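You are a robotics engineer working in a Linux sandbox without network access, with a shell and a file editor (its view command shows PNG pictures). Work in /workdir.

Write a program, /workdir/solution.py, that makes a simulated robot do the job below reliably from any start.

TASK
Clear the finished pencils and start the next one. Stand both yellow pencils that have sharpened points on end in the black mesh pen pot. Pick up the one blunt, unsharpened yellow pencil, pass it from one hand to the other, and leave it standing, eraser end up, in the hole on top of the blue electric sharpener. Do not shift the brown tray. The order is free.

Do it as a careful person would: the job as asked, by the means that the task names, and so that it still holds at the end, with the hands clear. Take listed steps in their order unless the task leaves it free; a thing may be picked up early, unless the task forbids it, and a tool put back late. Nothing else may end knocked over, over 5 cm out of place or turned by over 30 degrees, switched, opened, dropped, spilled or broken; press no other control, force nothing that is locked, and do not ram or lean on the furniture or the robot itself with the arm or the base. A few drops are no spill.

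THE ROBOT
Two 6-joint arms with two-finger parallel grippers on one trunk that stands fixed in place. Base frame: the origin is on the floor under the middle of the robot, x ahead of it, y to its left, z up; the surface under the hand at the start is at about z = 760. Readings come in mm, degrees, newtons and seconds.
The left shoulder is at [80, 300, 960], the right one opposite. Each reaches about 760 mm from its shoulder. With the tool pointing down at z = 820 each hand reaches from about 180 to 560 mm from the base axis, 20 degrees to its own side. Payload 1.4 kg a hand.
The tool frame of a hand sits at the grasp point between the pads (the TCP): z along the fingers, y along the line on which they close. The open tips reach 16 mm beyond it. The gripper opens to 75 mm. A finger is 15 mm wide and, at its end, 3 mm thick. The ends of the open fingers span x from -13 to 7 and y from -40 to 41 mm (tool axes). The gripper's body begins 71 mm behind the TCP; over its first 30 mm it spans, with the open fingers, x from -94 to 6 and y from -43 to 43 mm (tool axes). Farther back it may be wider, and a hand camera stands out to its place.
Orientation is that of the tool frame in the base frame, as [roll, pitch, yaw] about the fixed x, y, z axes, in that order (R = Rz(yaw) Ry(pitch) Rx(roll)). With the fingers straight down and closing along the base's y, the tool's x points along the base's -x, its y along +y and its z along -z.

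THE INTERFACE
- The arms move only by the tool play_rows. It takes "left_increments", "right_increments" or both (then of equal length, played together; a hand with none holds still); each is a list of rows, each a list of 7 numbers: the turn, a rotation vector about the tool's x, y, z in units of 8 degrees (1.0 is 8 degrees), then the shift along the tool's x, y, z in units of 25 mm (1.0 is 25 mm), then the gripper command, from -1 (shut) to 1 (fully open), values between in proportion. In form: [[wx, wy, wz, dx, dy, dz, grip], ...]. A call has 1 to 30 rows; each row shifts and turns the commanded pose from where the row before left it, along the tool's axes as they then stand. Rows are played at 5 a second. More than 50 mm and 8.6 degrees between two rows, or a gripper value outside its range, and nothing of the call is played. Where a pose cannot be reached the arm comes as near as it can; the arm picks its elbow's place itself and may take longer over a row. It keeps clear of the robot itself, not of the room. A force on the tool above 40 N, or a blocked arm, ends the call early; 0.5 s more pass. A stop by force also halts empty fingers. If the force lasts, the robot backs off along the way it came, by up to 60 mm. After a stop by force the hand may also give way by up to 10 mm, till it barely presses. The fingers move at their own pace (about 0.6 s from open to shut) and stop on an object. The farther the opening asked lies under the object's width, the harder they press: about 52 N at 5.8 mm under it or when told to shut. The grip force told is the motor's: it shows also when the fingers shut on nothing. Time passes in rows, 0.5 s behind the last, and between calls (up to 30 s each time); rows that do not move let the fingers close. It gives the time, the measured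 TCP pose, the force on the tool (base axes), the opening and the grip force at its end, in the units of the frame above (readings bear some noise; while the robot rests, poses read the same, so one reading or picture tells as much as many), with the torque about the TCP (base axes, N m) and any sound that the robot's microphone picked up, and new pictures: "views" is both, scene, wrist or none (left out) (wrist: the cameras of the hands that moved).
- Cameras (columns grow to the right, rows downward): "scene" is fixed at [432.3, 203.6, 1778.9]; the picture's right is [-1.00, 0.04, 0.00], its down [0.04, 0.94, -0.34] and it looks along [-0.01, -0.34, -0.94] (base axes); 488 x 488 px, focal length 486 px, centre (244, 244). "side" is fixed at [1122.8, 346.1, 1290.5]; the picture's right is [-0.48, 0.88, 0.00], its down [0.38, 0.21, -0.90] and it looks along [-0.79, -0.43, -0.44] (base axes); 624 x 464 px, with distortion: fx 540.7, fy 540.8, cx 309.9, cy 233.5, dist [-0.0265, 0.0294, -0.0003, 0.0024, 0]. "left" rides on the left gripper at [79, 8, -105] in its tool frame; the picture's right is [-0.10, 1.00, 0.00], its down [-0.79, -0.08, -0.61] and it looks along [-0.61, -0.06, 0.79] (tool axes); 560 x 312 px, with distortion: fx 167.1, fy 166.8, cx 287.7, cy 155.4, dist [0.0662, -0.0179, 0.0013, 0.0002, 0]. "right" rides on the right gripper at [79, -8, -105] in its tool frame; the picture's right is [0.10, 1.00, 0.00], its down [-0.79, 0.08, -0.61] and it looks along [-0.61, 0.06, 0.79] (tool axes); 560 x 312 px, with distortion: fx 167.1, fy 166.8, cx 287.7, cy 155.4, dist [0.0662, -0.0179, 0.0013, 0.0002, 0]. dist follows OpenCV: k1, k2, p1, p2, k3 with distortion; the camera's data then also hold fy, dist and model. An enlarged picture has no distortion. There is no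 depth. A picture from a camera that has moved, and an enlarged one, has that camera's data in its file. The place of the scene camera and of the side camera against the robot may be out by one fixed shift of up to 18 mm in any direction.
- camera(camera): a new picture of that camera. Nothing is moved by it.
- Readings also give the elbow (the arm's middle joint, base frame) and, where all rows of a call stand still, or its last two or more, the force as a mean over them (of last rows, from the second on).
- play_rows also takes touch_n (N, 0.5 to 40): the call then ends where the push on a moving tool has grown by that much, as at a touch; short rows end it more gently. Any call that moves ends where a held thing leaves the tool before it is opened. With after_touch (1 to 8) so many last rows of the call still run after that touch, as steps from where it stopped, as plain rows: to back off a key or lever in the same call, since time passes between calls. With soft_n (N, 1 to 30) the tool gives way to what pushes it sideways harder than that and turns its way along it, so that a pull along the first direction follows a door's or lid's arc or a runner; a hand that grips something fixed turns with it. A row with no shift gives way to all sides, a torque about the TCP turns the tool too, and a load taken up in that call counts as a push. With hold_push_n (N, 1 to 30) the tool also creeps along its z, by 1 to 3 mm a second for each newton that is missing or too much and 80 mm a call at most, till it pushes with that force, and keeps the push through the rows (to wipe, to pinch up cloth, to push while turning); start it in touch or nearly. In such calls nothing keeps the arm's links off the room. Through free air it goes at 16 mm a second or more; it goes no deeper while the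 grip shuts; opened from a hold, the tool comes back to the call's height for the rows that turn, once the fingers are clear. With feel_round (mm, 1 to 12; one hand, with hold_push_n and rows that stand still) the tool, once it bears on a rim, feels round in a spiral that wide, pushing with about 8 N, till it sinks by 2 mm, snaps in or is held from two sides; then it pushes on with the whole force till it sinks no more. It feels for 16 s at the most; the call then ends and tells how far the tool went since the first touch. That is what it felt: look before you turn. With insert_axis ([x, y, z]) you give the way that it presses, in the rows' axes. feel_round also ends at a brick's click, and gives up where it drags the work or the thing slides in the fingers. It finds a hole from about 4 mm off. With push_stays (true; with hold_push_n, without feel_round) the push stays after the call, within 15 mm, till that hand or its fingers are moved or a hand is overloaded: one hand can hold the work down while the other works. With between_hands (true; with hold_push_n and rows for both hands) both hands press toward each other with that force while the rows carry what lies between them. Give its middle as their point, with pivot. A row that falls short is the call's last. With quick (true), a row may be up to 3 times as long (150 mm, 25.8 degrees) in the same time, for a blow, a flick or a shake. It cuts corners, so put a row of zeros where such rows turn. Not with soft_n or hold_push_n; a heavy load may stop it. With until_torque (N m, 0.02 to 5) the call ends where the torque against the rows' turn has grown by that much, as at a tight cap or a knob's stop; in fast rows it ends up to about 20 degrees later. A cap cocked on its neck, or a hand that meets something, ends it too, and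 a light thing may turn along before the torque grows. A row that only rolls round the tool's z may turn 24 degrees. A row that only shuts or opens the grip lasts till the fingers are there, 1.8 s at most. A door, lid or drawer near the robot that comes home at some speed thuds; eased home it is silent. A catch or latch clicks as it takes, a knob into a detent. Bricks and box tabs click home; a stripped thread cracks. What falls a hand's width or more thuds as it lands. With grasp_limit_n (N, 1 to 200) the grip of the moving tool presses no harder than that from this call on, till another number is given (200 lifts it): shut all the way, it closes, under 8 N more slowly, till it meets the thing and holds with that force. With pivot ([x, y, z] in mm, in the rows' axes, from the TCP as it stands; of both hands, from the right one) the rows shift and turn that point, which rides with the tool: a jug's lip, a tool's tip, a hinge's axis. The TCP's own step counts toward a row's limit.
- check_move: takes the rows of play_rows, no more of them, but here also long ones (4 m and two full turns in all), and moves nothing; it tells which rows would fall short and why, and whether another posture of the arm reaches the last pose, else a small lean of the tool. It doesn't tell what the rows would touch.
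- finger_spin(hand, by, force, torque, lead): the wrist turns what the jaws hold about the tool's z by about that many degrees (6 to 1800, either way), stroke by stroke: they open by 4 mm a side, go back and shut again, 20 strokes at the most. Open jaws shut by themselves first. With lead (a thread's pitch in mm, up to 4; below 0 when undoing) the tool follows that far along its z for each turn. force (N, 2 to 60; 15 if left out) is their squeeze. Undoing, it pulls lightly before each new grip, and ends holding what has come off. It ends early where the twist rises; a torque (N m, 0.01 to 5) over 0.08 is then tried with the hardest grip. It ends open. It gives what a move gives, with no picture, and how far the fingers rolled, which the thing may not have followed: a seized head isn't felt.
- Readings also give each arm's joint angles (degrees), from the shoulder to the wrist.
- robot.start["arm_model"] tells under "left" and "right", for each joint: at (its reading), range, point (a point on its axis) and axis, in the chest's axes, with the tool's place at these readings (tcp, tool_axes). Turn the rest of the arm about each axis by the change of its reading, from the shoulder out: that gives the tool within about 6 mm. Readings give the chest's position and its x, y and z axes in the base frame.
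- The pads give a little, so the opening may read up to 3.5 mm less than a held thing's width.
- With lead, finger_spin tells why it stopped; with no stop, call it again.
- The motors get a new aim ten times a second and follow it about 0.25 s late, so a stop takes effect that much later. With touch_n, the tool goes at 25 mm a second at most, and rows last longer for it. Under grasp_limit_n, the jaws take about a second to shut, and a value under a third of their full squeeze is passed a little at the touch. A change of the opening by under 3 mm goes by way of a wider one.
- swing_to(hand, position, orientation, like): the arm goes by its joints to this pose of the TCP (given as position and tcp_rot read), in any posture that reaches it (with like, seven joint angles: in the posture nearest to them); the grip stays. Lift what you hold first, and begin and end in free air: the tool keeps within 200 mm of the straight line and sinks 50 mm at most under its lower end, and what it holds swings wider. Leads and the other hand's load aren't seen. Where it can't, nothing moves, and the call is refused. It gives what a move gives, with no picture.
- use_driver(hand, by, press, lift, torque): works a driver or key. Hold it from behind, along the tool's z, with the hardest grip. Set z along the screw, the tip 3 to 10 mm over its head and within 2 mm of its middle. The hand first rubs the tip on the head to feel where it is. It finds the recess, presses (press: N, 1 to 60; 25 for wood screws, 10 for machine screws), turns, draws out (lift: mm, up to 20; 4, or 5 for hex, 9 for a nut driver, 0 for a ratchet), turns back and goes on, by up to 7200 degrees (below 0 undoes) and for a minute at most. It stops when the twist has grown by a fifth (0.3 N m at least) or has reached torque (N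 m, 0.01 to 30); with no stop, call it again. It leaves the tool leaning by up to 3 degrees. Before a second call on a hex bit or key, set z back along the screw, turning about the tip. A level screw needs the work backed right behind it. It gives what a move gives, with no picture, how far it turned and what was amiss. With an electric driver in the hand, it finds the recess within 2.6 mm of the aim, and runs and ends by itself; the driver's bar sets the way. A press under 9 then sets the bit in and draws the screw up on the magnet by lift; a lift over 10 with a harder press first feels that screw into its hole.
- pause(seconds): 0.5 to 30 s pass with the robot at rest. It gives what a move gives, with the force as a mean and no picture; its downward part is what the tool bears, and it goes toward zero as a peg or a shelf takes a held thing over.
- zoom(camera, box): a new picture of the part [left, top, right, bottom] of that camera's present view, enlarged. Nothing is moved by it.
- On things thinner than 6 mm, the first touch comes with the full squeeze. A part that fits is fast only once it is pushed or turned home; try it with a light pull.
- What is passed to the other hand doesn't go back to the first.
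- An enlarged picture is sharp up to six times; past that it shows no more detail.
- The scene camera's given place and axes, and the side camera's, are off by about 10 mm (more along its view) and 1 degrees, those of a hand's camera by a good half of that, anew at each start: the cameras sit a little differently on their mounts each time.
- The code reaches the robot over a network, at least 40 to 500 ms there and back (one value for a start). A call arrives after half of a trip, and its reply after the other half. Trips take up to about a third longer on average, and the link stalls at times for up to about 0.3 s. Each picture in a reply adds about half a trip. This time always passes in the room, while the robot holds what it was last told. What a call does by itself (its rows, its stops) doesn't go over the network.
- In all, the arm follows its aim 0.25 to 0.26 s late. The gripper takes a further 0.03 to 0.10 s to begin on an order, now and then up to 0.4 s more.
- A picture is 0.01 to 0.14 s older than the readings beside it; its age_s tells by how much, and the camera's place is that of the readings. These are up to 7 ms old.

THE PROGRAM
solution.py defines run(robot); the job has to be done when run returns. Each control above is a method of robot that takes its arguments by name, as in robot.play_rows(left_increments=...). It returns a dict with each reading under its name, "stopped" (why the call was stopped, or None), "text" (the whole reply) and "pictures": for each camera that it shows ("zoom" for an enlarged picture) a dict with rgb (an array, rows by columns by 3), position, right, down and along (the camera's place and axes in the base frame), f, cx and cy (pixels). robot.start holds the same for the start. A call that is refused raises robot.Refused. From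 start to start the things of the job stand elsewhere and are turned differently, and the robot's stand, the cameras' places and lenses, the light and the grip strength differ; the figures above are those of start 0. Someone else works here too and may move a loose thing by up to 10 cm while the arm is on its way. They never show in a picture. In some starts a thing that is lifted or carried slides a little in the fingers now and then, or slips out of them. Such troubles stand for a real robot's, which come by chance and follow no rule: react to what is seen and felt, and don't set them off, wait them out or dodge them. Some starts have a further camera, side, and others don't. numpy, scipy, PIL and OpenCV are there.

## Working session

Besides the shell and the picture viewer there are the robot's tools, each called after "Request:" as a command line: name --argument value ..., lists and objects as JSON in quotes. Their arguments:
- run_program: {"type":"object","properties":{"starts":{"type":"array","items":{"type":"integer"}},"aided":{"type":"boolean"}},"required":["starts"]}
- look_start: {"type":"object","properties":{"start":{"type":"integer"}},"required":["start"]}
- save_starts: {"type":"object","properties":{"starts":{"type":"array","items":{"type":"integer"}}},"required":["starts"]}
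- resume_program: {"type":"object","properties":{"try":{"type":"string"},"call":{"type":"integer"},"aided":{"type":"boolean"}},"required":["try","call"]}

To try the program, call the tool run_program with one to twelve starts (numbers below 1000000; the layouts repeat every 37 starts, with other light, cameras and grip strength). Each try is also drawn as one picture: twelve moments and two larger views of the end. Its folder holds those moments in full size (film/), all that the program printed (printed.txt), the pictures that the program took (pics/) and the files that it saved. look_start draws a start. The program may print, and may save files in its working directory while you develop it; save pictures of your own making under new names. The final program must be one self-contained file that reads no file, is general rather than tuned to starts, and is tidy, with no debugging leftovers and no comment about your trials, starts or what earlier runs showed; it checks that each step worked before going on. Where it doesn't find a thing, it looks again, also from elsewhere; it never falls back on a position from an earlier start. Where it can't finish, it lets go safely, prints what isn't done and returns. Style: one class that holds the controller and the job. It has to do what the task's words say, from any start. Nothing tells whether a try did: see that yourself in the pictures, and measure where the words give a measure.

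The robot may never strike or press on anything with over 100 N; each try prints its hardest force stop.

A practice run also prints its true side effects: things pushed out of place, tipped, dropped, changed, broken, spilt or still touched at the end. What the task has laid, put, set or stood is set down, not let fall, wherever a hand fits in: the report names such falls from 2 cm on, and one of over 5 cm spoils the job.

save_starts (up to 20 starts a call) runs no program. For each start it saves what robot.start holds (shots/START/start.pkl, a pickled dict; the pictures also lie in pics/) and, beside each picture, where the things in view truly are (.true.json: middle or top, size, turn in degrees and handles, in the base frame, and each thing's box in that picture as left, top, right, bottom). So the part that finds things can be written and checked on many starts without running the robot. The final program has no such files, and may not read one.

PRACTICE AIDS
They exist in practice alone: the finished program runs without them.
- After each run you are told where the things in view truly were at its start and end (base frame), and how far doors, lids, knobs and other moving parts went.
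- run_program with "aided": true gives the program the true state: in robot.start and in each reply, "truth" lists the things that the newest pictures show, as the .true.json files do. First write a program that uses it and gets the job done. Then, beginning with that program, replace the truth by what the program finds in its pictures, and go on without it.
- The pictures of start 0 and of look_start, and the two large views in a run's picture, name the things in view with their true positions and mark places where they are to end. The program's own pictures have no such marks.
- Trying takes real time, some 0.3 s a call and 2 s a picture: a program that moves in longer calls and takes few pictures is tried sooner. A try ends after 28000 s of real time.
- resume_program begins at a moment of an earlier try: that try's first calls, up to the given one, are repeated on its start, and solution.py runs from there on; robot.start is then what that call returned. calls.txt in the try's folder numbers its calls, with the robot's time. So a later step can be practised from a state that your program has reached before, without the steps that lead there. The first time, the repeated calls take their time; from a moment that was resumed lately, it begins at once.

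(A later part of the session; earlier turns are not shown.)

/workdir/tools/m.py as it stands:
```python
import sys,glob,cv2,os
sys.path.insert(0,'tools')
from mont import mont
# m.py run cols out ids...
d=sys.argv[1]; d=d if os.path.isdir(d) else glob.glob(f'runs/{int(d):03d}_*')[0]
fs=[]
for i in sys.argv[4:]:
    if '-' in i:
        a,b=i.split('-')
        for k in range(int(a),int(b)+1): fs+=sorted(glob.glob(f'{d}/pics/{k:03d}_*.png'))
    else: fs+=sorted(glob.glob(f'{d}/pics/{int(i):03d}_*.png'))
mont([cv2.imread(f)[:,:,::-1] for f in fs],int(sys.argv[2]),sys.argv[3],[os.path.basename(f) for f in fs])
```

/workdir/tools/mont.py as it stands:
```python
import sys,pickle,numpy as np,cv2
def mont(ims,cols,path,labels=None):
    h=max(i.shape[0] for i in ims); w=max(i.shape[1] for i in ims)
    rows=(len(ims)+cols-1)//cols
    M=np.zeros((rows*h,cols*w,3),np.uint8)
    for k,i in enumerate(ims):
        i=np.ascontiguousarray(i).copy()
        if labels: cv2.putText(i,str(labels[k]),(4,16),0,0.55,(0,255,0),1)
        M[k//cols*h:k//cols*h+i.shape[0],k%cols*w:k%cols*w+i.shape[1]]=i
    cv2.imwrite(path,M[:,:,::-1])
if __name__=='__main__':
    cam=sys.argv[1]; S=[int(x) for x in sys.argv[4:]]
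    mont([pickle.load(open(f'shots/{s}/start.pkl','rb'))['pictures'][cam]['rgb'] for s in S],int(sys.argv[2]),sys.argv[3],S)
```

```bash
cd /workdir && python3 tools/m.py runs/027_start363787 4 view/p363787.png 253 255 258 259 260 263 265 272 273 370 371 372 373 374 376 378 && sed -n 1,64p solution.py && sed -n 755,776p solution.py && sed -n 1112,1136p solution.py && sed -n 1526,1542p solution.py && sed -n 1683,1739p solution.py
```

```text
"""Stand the sharpened pencils in the pen pot and the blunt one in the sharpener.

The robot first calibrates its arms and cameras from a tour of hand pictures,
so that all that follows works in one true frame (mm, degrees). Then it looks
at the desk, moves one pencil, and looks again, until nothing is left to do.
Poses are 4 x 4 matrices; a pencil is the pair of its ends, eraser first.
"""
from itertools import product
from types import SimpleNamespace

import cv2
import numpy as np
from scipy import ndimage
from scipy.optimize import least_squares
from scipy.sparse.csgraph import dijkstra
from scipy.spatial import cKDTree
from scipy.spatial.transform import Rotation

# The robot. Joints: azimuth, shoulder, elbow, wrist pitch, wrist yaw, roll.
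SIDE = {"left": 1, "right": -1}
OTHER = {"left": "right", "right": "left"}
UPPER_ARM, FOREARM, WRIST_LINK, SHOULDER_OUT = 264.0, 252.24, 74.0, 20.0
WRIST_IN_TOOL = np.array([-44.0, 0.0, -166.3])
JOINT_LOW = np.array([-100.0, -80.0, 10.0, -68.0, -80.0, -111.0])
JOINT_HIGH = np.array([100.0, 110.0, 152.0, 96.0, 80.0, 111.0])
FRICTION = np.array([0.19, 0.55, 0.5, 0.32, 0.26, 0.34])
USUAL_TORQUES = np.array([0, 8, 5, 0.8, 0, 0])
FULL_OPENING, OPENING = 75.0, 20.0
TRUNK_FRONT = 160.0
FINGER_TIP = 16.0
PAD = np.array([-3.0, 0.0, 8.0])

# Postures of the right arm: clear of the work, and a tour high over the desk that turns every joint.
PARK = (-40, -5, 75, 70, 0, 0)
TOUR = [(-11, -29, 121, 51, -8, -100), (23, -12, 122, 24, 28, -93), (56, 20, 85, 80, 50, -89),
        (25, 43, 40, 87, 36, -95), (27, 36, 55, 54, -5, -97), (16, 45, 29, 87, -12, -84),
        (37, 42, 26, 82, 8, -54), (65, -2, 107, 81, 48, -11), (14, 35, 45, 79, 12, 89),
        (39, 42, 38, 74, 6, 78), (-1, -3, 111, 31, -10, 98), (22, -33, 116, 54, -21, 97),
        (-18, 19, 85, 83, -46, 71), (-24, 41, 46, 87, -53, 92), (9, 51, 32, 76, -53, 89),
        (3, 36, 60, 87, -54, 62)]

# An arm's errors, six of each kind (joint offsets, camera mount, base, sag under load, play): usual values and spreads.
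OFFSET, MOUNT, BASE, SAG, PLAY = (slice(6 * k, 6 * k + 6) for k in range(5))
USUAL_ERRORS = np.array([[0, 0.55, -0.3, 0.9, 0, 0.5], [0, 0, 0, 0, 0, 0], [0.3, -1.2, 0, 5, -1, -2],
                         [0, 0.045, 0.13, 0.22, 0.33, 0], [0.12, 0, 0, 0.07, 0.15, 0]]).ravel()
ERROR_SPREAD = np.array([[0.45, 0.45, 0.9, 2.2, 2.2, 2.2], [0.35, 0.35, 0.35, 4.5, 4.5, 4.5],
                         [0.3, 0.35, 1e-3, 5.5, 3.5, 3.5], [1e-3, 0.015, 0.08, 0.12, 0.2, 1e-3],
                         [0.03, 1e-3, 1e-3, 0.05, 0.06, 1e-3]]).ravel()

# The desk and the things on it; heights are over the desk.
WORK_AREA = ((200.0, 960.0), (-560.0, 560.0))
CELL = 2.0
DESK = 760.0
PENCIL_LENGTH, PENCIL_RADIUS, BARE_END = 190.0, 3.7, 21.0
POT_RADIUS, POT_HEIGHT, POT_FLOOR = 41.6, 95.0, 4.0
SHARPENER_RADIUS, SHARPENER_HEIGHT, HOLE_DEPTH = 60.0, 161.0, 48.0
PANEL = (29.6, 23.6, 11.2)
CLUTTER_HEIGHT, TRAY_HEIGHT, PUNCH_HEIGHT = 26.0, 58.0, 102.0
TRAY_SIZE, PUNCH_SIZE = np.array([279.0, 150.0]), np.array([115.0, 105.0])

X, Y, Z = np.eye(3)


# ---------------------------------------------------------------- geometry


def potted_pencils(view, rim):
    """The pencils that stand on the pot's floor and lean on its rim, foot last. Two may touch all along."""
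    x, y, way = combinations(np.arange(-36, 37, 4), np.arange(-36, 37, 4), np.arange(0, 360, 2))
    inside = np.hypot(x, y) < POT_RADIUS - 3
    feet = rim + np.c_[x, y, 0 * x + POT_FLOOR - POT_HEIGHT][inside]
    down = unit(feet - rim - (POT_RADIUS - 5) * heading(way[inside]))
    ends = np.stack([feet - PENCIL_LENGTH * down, feet], 1)
    points = points_along(paint_of(ends, False), 16)
    across = np.cross(down[:, None], unit(points - eye(view)))
    paint = np.clip(8 * view.yellow / (view.grey + 20) - 1, 0, 1)
    inner, outer = (np.minimum(*(sample(paint, pixels(view, points + k * unit(across)), 0) for k in (-half, half)))
                    for half in (1.8, 5.6))
    behind_mesh = (points[..., 2] < rim[2]) & (norm(at_height(view, points, rim[2]) - rim) > POT_RADIUS - 3)
    gains, found = (inner - outer - 0.5) * norm(across) * ~behind_mesh, []
    while len(found) < 2 and (scores := gains.mean(1)).max() > 0.04:
        found.append(ends[scores.argmax()])
        gains[np.abs((points - eye(view)) @ unit(np.cross(*(found[-1] - eye(view))))) < 5] = 0
    return found


    return None if index is None else [T[index] for T in stages], merit


def pot_frames(rim, standing):
    """Frames of a pencil on the pot's floor, and a bonus for room inside and for leaning away from the robot."""
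    lean, way, aside = combinations((3, 12, 21), np.arange(0, 360, 30), (-15, 0, 15) if standing else (0,))
    up = unit(Z + np.tan(np.radians(lean))[:, None] * heading(way))
    depth = POT_HEIGHT - POT_FLOOR
    feet = rim - depth / 2 * (Z + up / up[:, 2:]) + aside[:, None] * heading(way + 90) + 3 * Z
    near_wall = np.clip(norm((feet - rim)[:, :2]) - 12, 0, None)
    bonus = 0.08 * np.minimum(lean, 12) * np.cos(np.radians(way)) - 0.2 * near_wall
    for ends in standing:
        gap = distance_to_segment(points_along(np.stack([feet, feet + PENCIL_LENGTH * up], 1), 30), ends).min(1)
        bonus += 0.4 * (np.minimum(gap, 16) - 16)
    frames = frame(-up, Y, feet)[:, None] @ spin(X, np.arange(0, 360, 12))
    return frames.reshape(-1, 4, 4), np.repeat(bonus, frames.shape[1])


def plan_potting(arm, room, grip, frames, bonus, most=1500):
    """Poses over the pot, at its floor, and drawn back from the pencil."""
    down = frames @ inverse(grip)
    over = shifted(down, -(POT_HEIGHT + 20) * frames[:, :3, 0])
    return best_poses(arm, room, [over, down, shifted(backed(down, 45), 30 * Z)], bonus, most)


                self.lying.append(pencil)

    def check_pot(self, expected):
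        """Finds the pencils that stand in the pot; the hands look too if the scene camera shows fewer than expected."""
        rim = self.pot[:3]
        targets = np.vstack([rim, ring_points(rim + 60 * Z, 80, 8), rim + 80 * Z])

        def find(views):
            self.potted = max(self.potted, potted_pencils(views[-1], rim), key=len)
            return self.potted if len(self.potted) >= min(expected, 2) else None

        self.potted = []
        self.obstacles.append(disc(rim, 100, DESK + PENCIL_LENGTH))
        self.search(find, targets, [self.close_up("scene", targets)], 0)
        self.park(*SIDE)
        self.obstacles.pop()

        self.withdraw(hand)

    def sweep(self, poses):
        """The room that the carrying arm needs at these poses."""
        arm = self.arms[self.held.hand]
        return [arm_cloud(arm, joints_for(arm, T), OPENING) for T in poses]

    def bring(self, plan):
        """Carries the pencil to the first pose of a plan, until pictures show that it sits in the fingers as planned.

        Returns the plan's poses, set right for the measured grip; or None if there is no plan for that grip.
        """
        held = self.held
        for _ in range(4):
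            self.park(OTHER[held.hand])
            planned = held.grip
            if (poses := plan(planned)) is None:
                return None
            self.travel(held.hand, poses[0])
            targets = points_along(self.held_ends(), 12)
            views = [self.close_up("scene", targets, 60)]
            if self.search(self.measure_grip, targets, views, 1, keep_clear=self.sweep(poses), margin=50) is None:
                raise RuntimeError("the held pencil is not to be seen")
            if norm(apply(held.grip, SHAFT) - apply(planned, SHAFT)).max() < 8:
                return [T @ planned @ inverse(held.grip) for T in poses]
        raise RuntimeError("the pencil keeps sliding in the fingers")

    def lay_down(self):
        """Lays the held pencil on free desk, where it can be grasped in a way that serves better."""
        held, room = self.held, self.room()
        spots = held.spots or laying_spots(self.arms, room, self.grip_uses(held.blunt), not held.blunt)
        if (poses := self.bring(lambda grip: plan_laying(self.arms[held.hand], room, grip, *spots)[0])) is None:
            raise RuntimeError("there is no place to lay the pencil")
        over, down = poses
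        self.way_out[held.hand] = over
        self.line(held.hand, shifted(down, 10 * Z), 8.0)
        self.glide(held.hand, down, -Z, 2.5)
        ends = self.held_ends() * [1, 1, 0] + (DESK + PENCIL_RADIUS) * Z
        self.lying.append(SimpleNamespace(ends=ends, blunt=held.blunt))
        self.times_laid += 1
        self.release(held.hand, over)

    def put_in_pot(self):
        hand, room, frames = self.held.hand, self.room(), pot_frames(self.pot[:3], self.potted)
        if (poses := self.bring(lambda grip: plan_potting(self.arms[hand], room, grip, *frames)[0])) is None:
            return self.lay_down()
        pot = self.confirm(self.pot, "pot", self.sweep(poses))
        over, down, back = shifted(np.array(poses), (pot - self.pot)[:3] * [1, 1, 0])
        self.way_out[hand] = over
        self.line(hand, over)
        self.line(hand, down, 6.0)
        self.confirm(pot, "pot", self.sweep(poses))
        self.obstacles.append(disc(pot, 100, DESK + PENCIL_LENGTH))
        self.potted.append(self.held_ends())
        self.times_laid = 0
        self.release(hand, back)
```

View /workdir/view/p363787.png

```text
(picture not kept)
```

```bash
cd /workdir && sed -n 1805,1854p solution.py; for d in runs/025_* runs/026_* runs/027_*; do t=$(cat $d/printed.txt); [ "$t" != "Done." ] && echo "$d: $t"; cmp -s $d/solution.py solution.py || echo "differs $d"; done; ls -d runs/025_* runs/026_* runs/027_* | wc -l; rm -f plain_tidied.py.bak; md5sum solution.py
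```

```text
                    return self.release(hand, backed(self.tool(hand), 55))
            self.line(hand, shifted(self.tool(hand), (hole[2] + 25 - self.held_ends()[1, 2]) * Z), 4.0)
        raise RuntimeError("the pencil does not go into the sharpener")

    def next_step(self):
        """Takes one pencil a stage further; one that gets no further in its grip is laid down to be grasped anew."""
        if self.held is None:
            self.idle_rounds += 1
            self.pick_up()
        self.held.tries += 1
        if self.held.spots or self.held.tries > 3:
            self.lay_down()
        elif not self.held.blunt:
            self.put_in_pot()
        else:
            if self.held.hand != self.taker:
                self.hand_over()
            if self.held is not None:
                self.put_in_sharpener()

    def left_to_do(self):
        return (["a sharpened pencil is not in the pot"] * (2 - len(self.potted))
                + ["the blunt pencil is not in the sharpener"] * (self.seated is None))

    def attempt(self, step):
        """Runs a step and tells whether it worked."""
        try:
            step()
        except (RuntimeError, self.robot.Refused) as trouble:
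            print(f"Trouble: {trouble}.")
            return False
        return True

    def run(self):
        if any(self.attempt(self.calibrate) for _ in range(2)):
            for _ in range(ROUNDS):
                if self.attempt(self.look_round):
                    if not self.left_to_do() or self.idle_rounds == 2:
                        break
                    self.attempt(self.next_step)
        for hand in SIDE:
            self.attempt(lambda: self.withdraw(hand))
        if self.held is not None:
            self.attempt(self.lay_down)
        self.attempt(lambda: self.park(*SIDE))
        print("Not done: " + "; ".join(self.left_to_do()) + "." if self.left_to_do() else "Done.")


def run(robot):
    PencilJob(robot).run()
runs/025_start692934: Trouble: the fingers missed the pencil.
Done.
36
6d06793ba72308208e172896448da0b6  solution.py
```

View /workdir/runs/027_start710300/film.png

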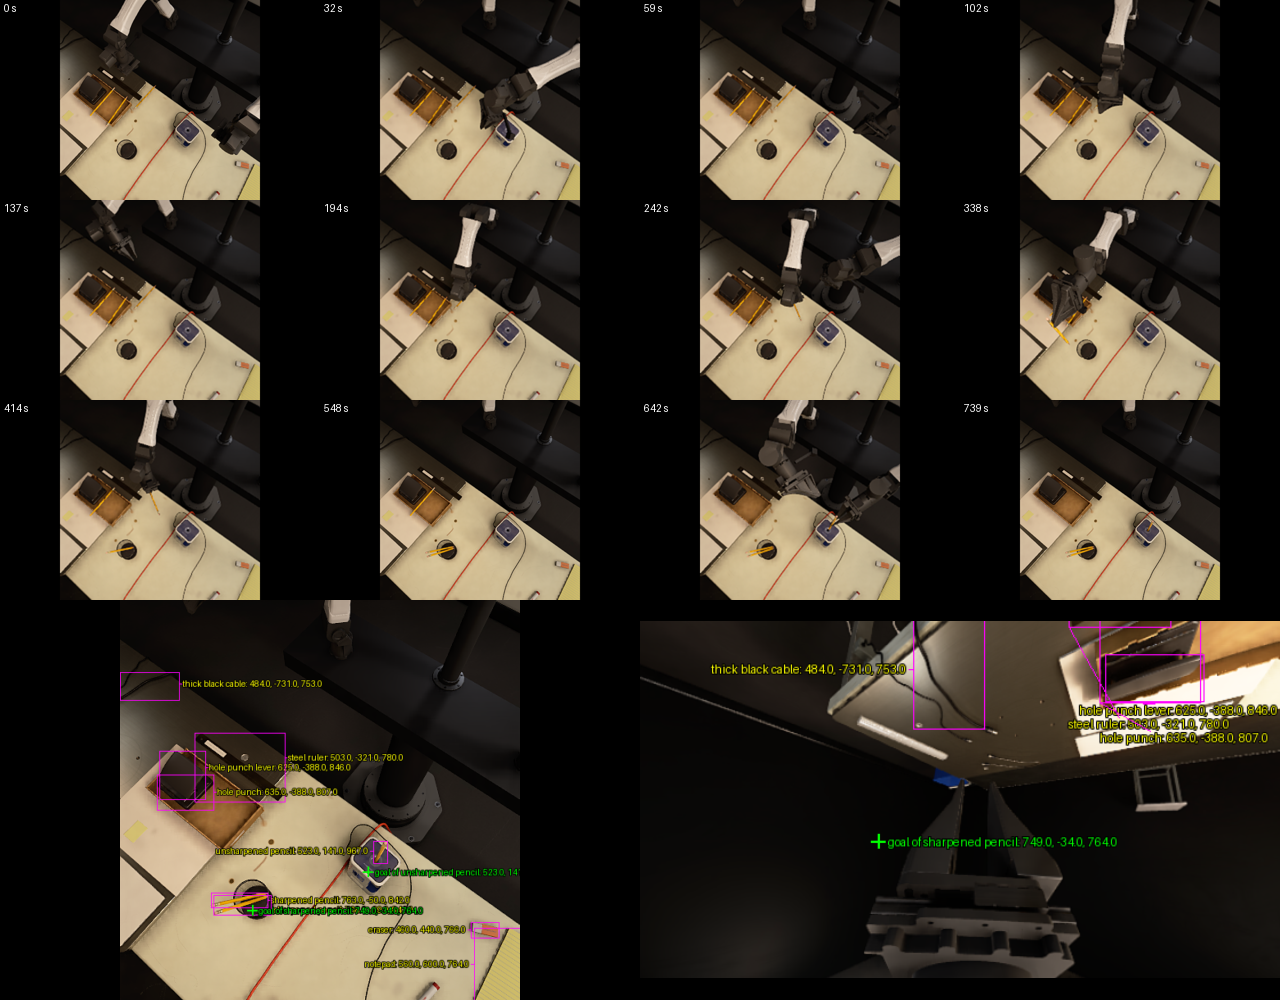

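View /workdir/runs/027_start963489/film.png

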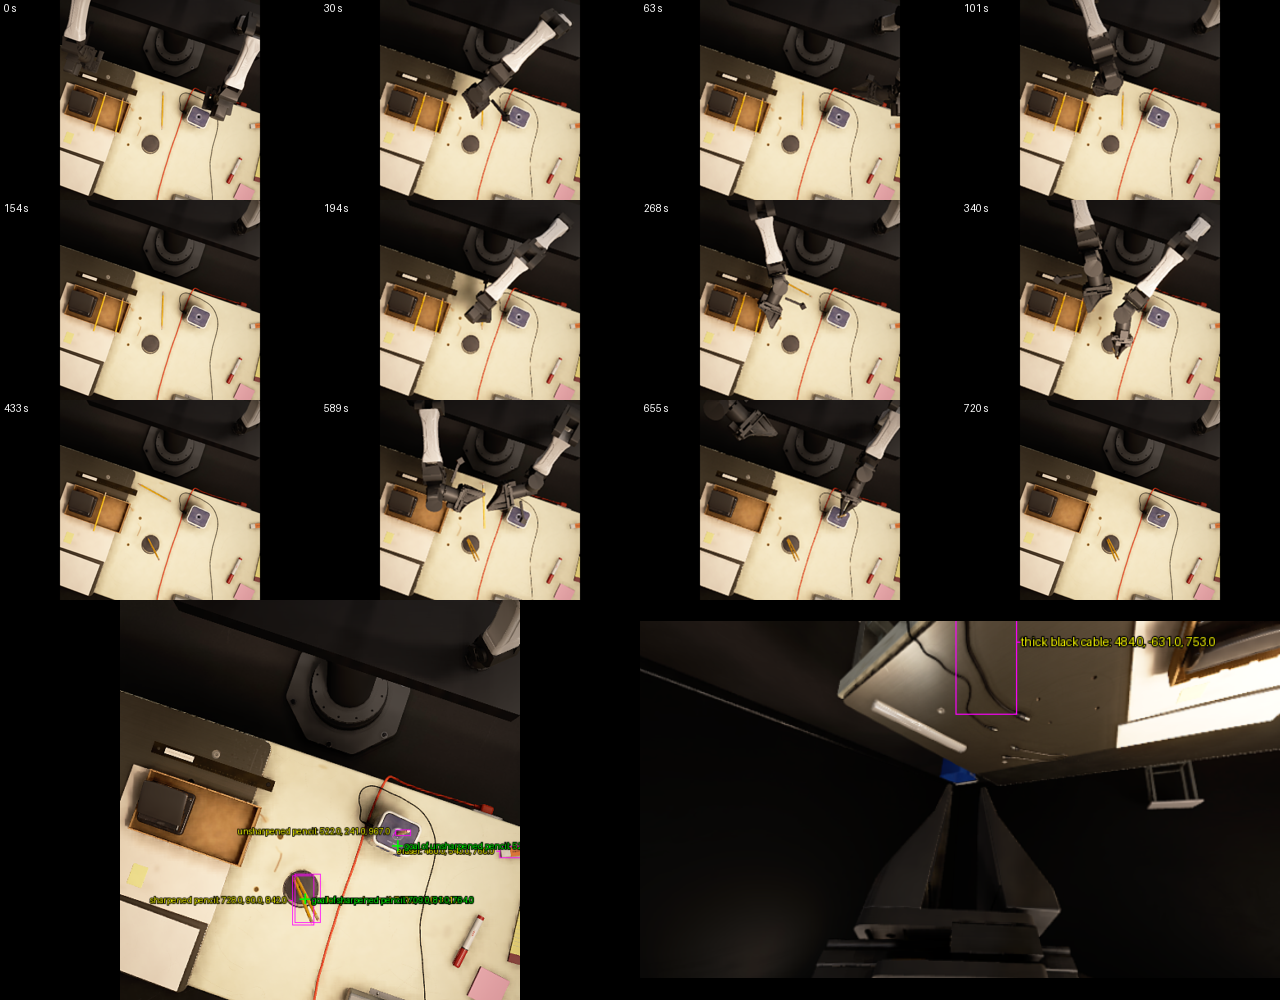

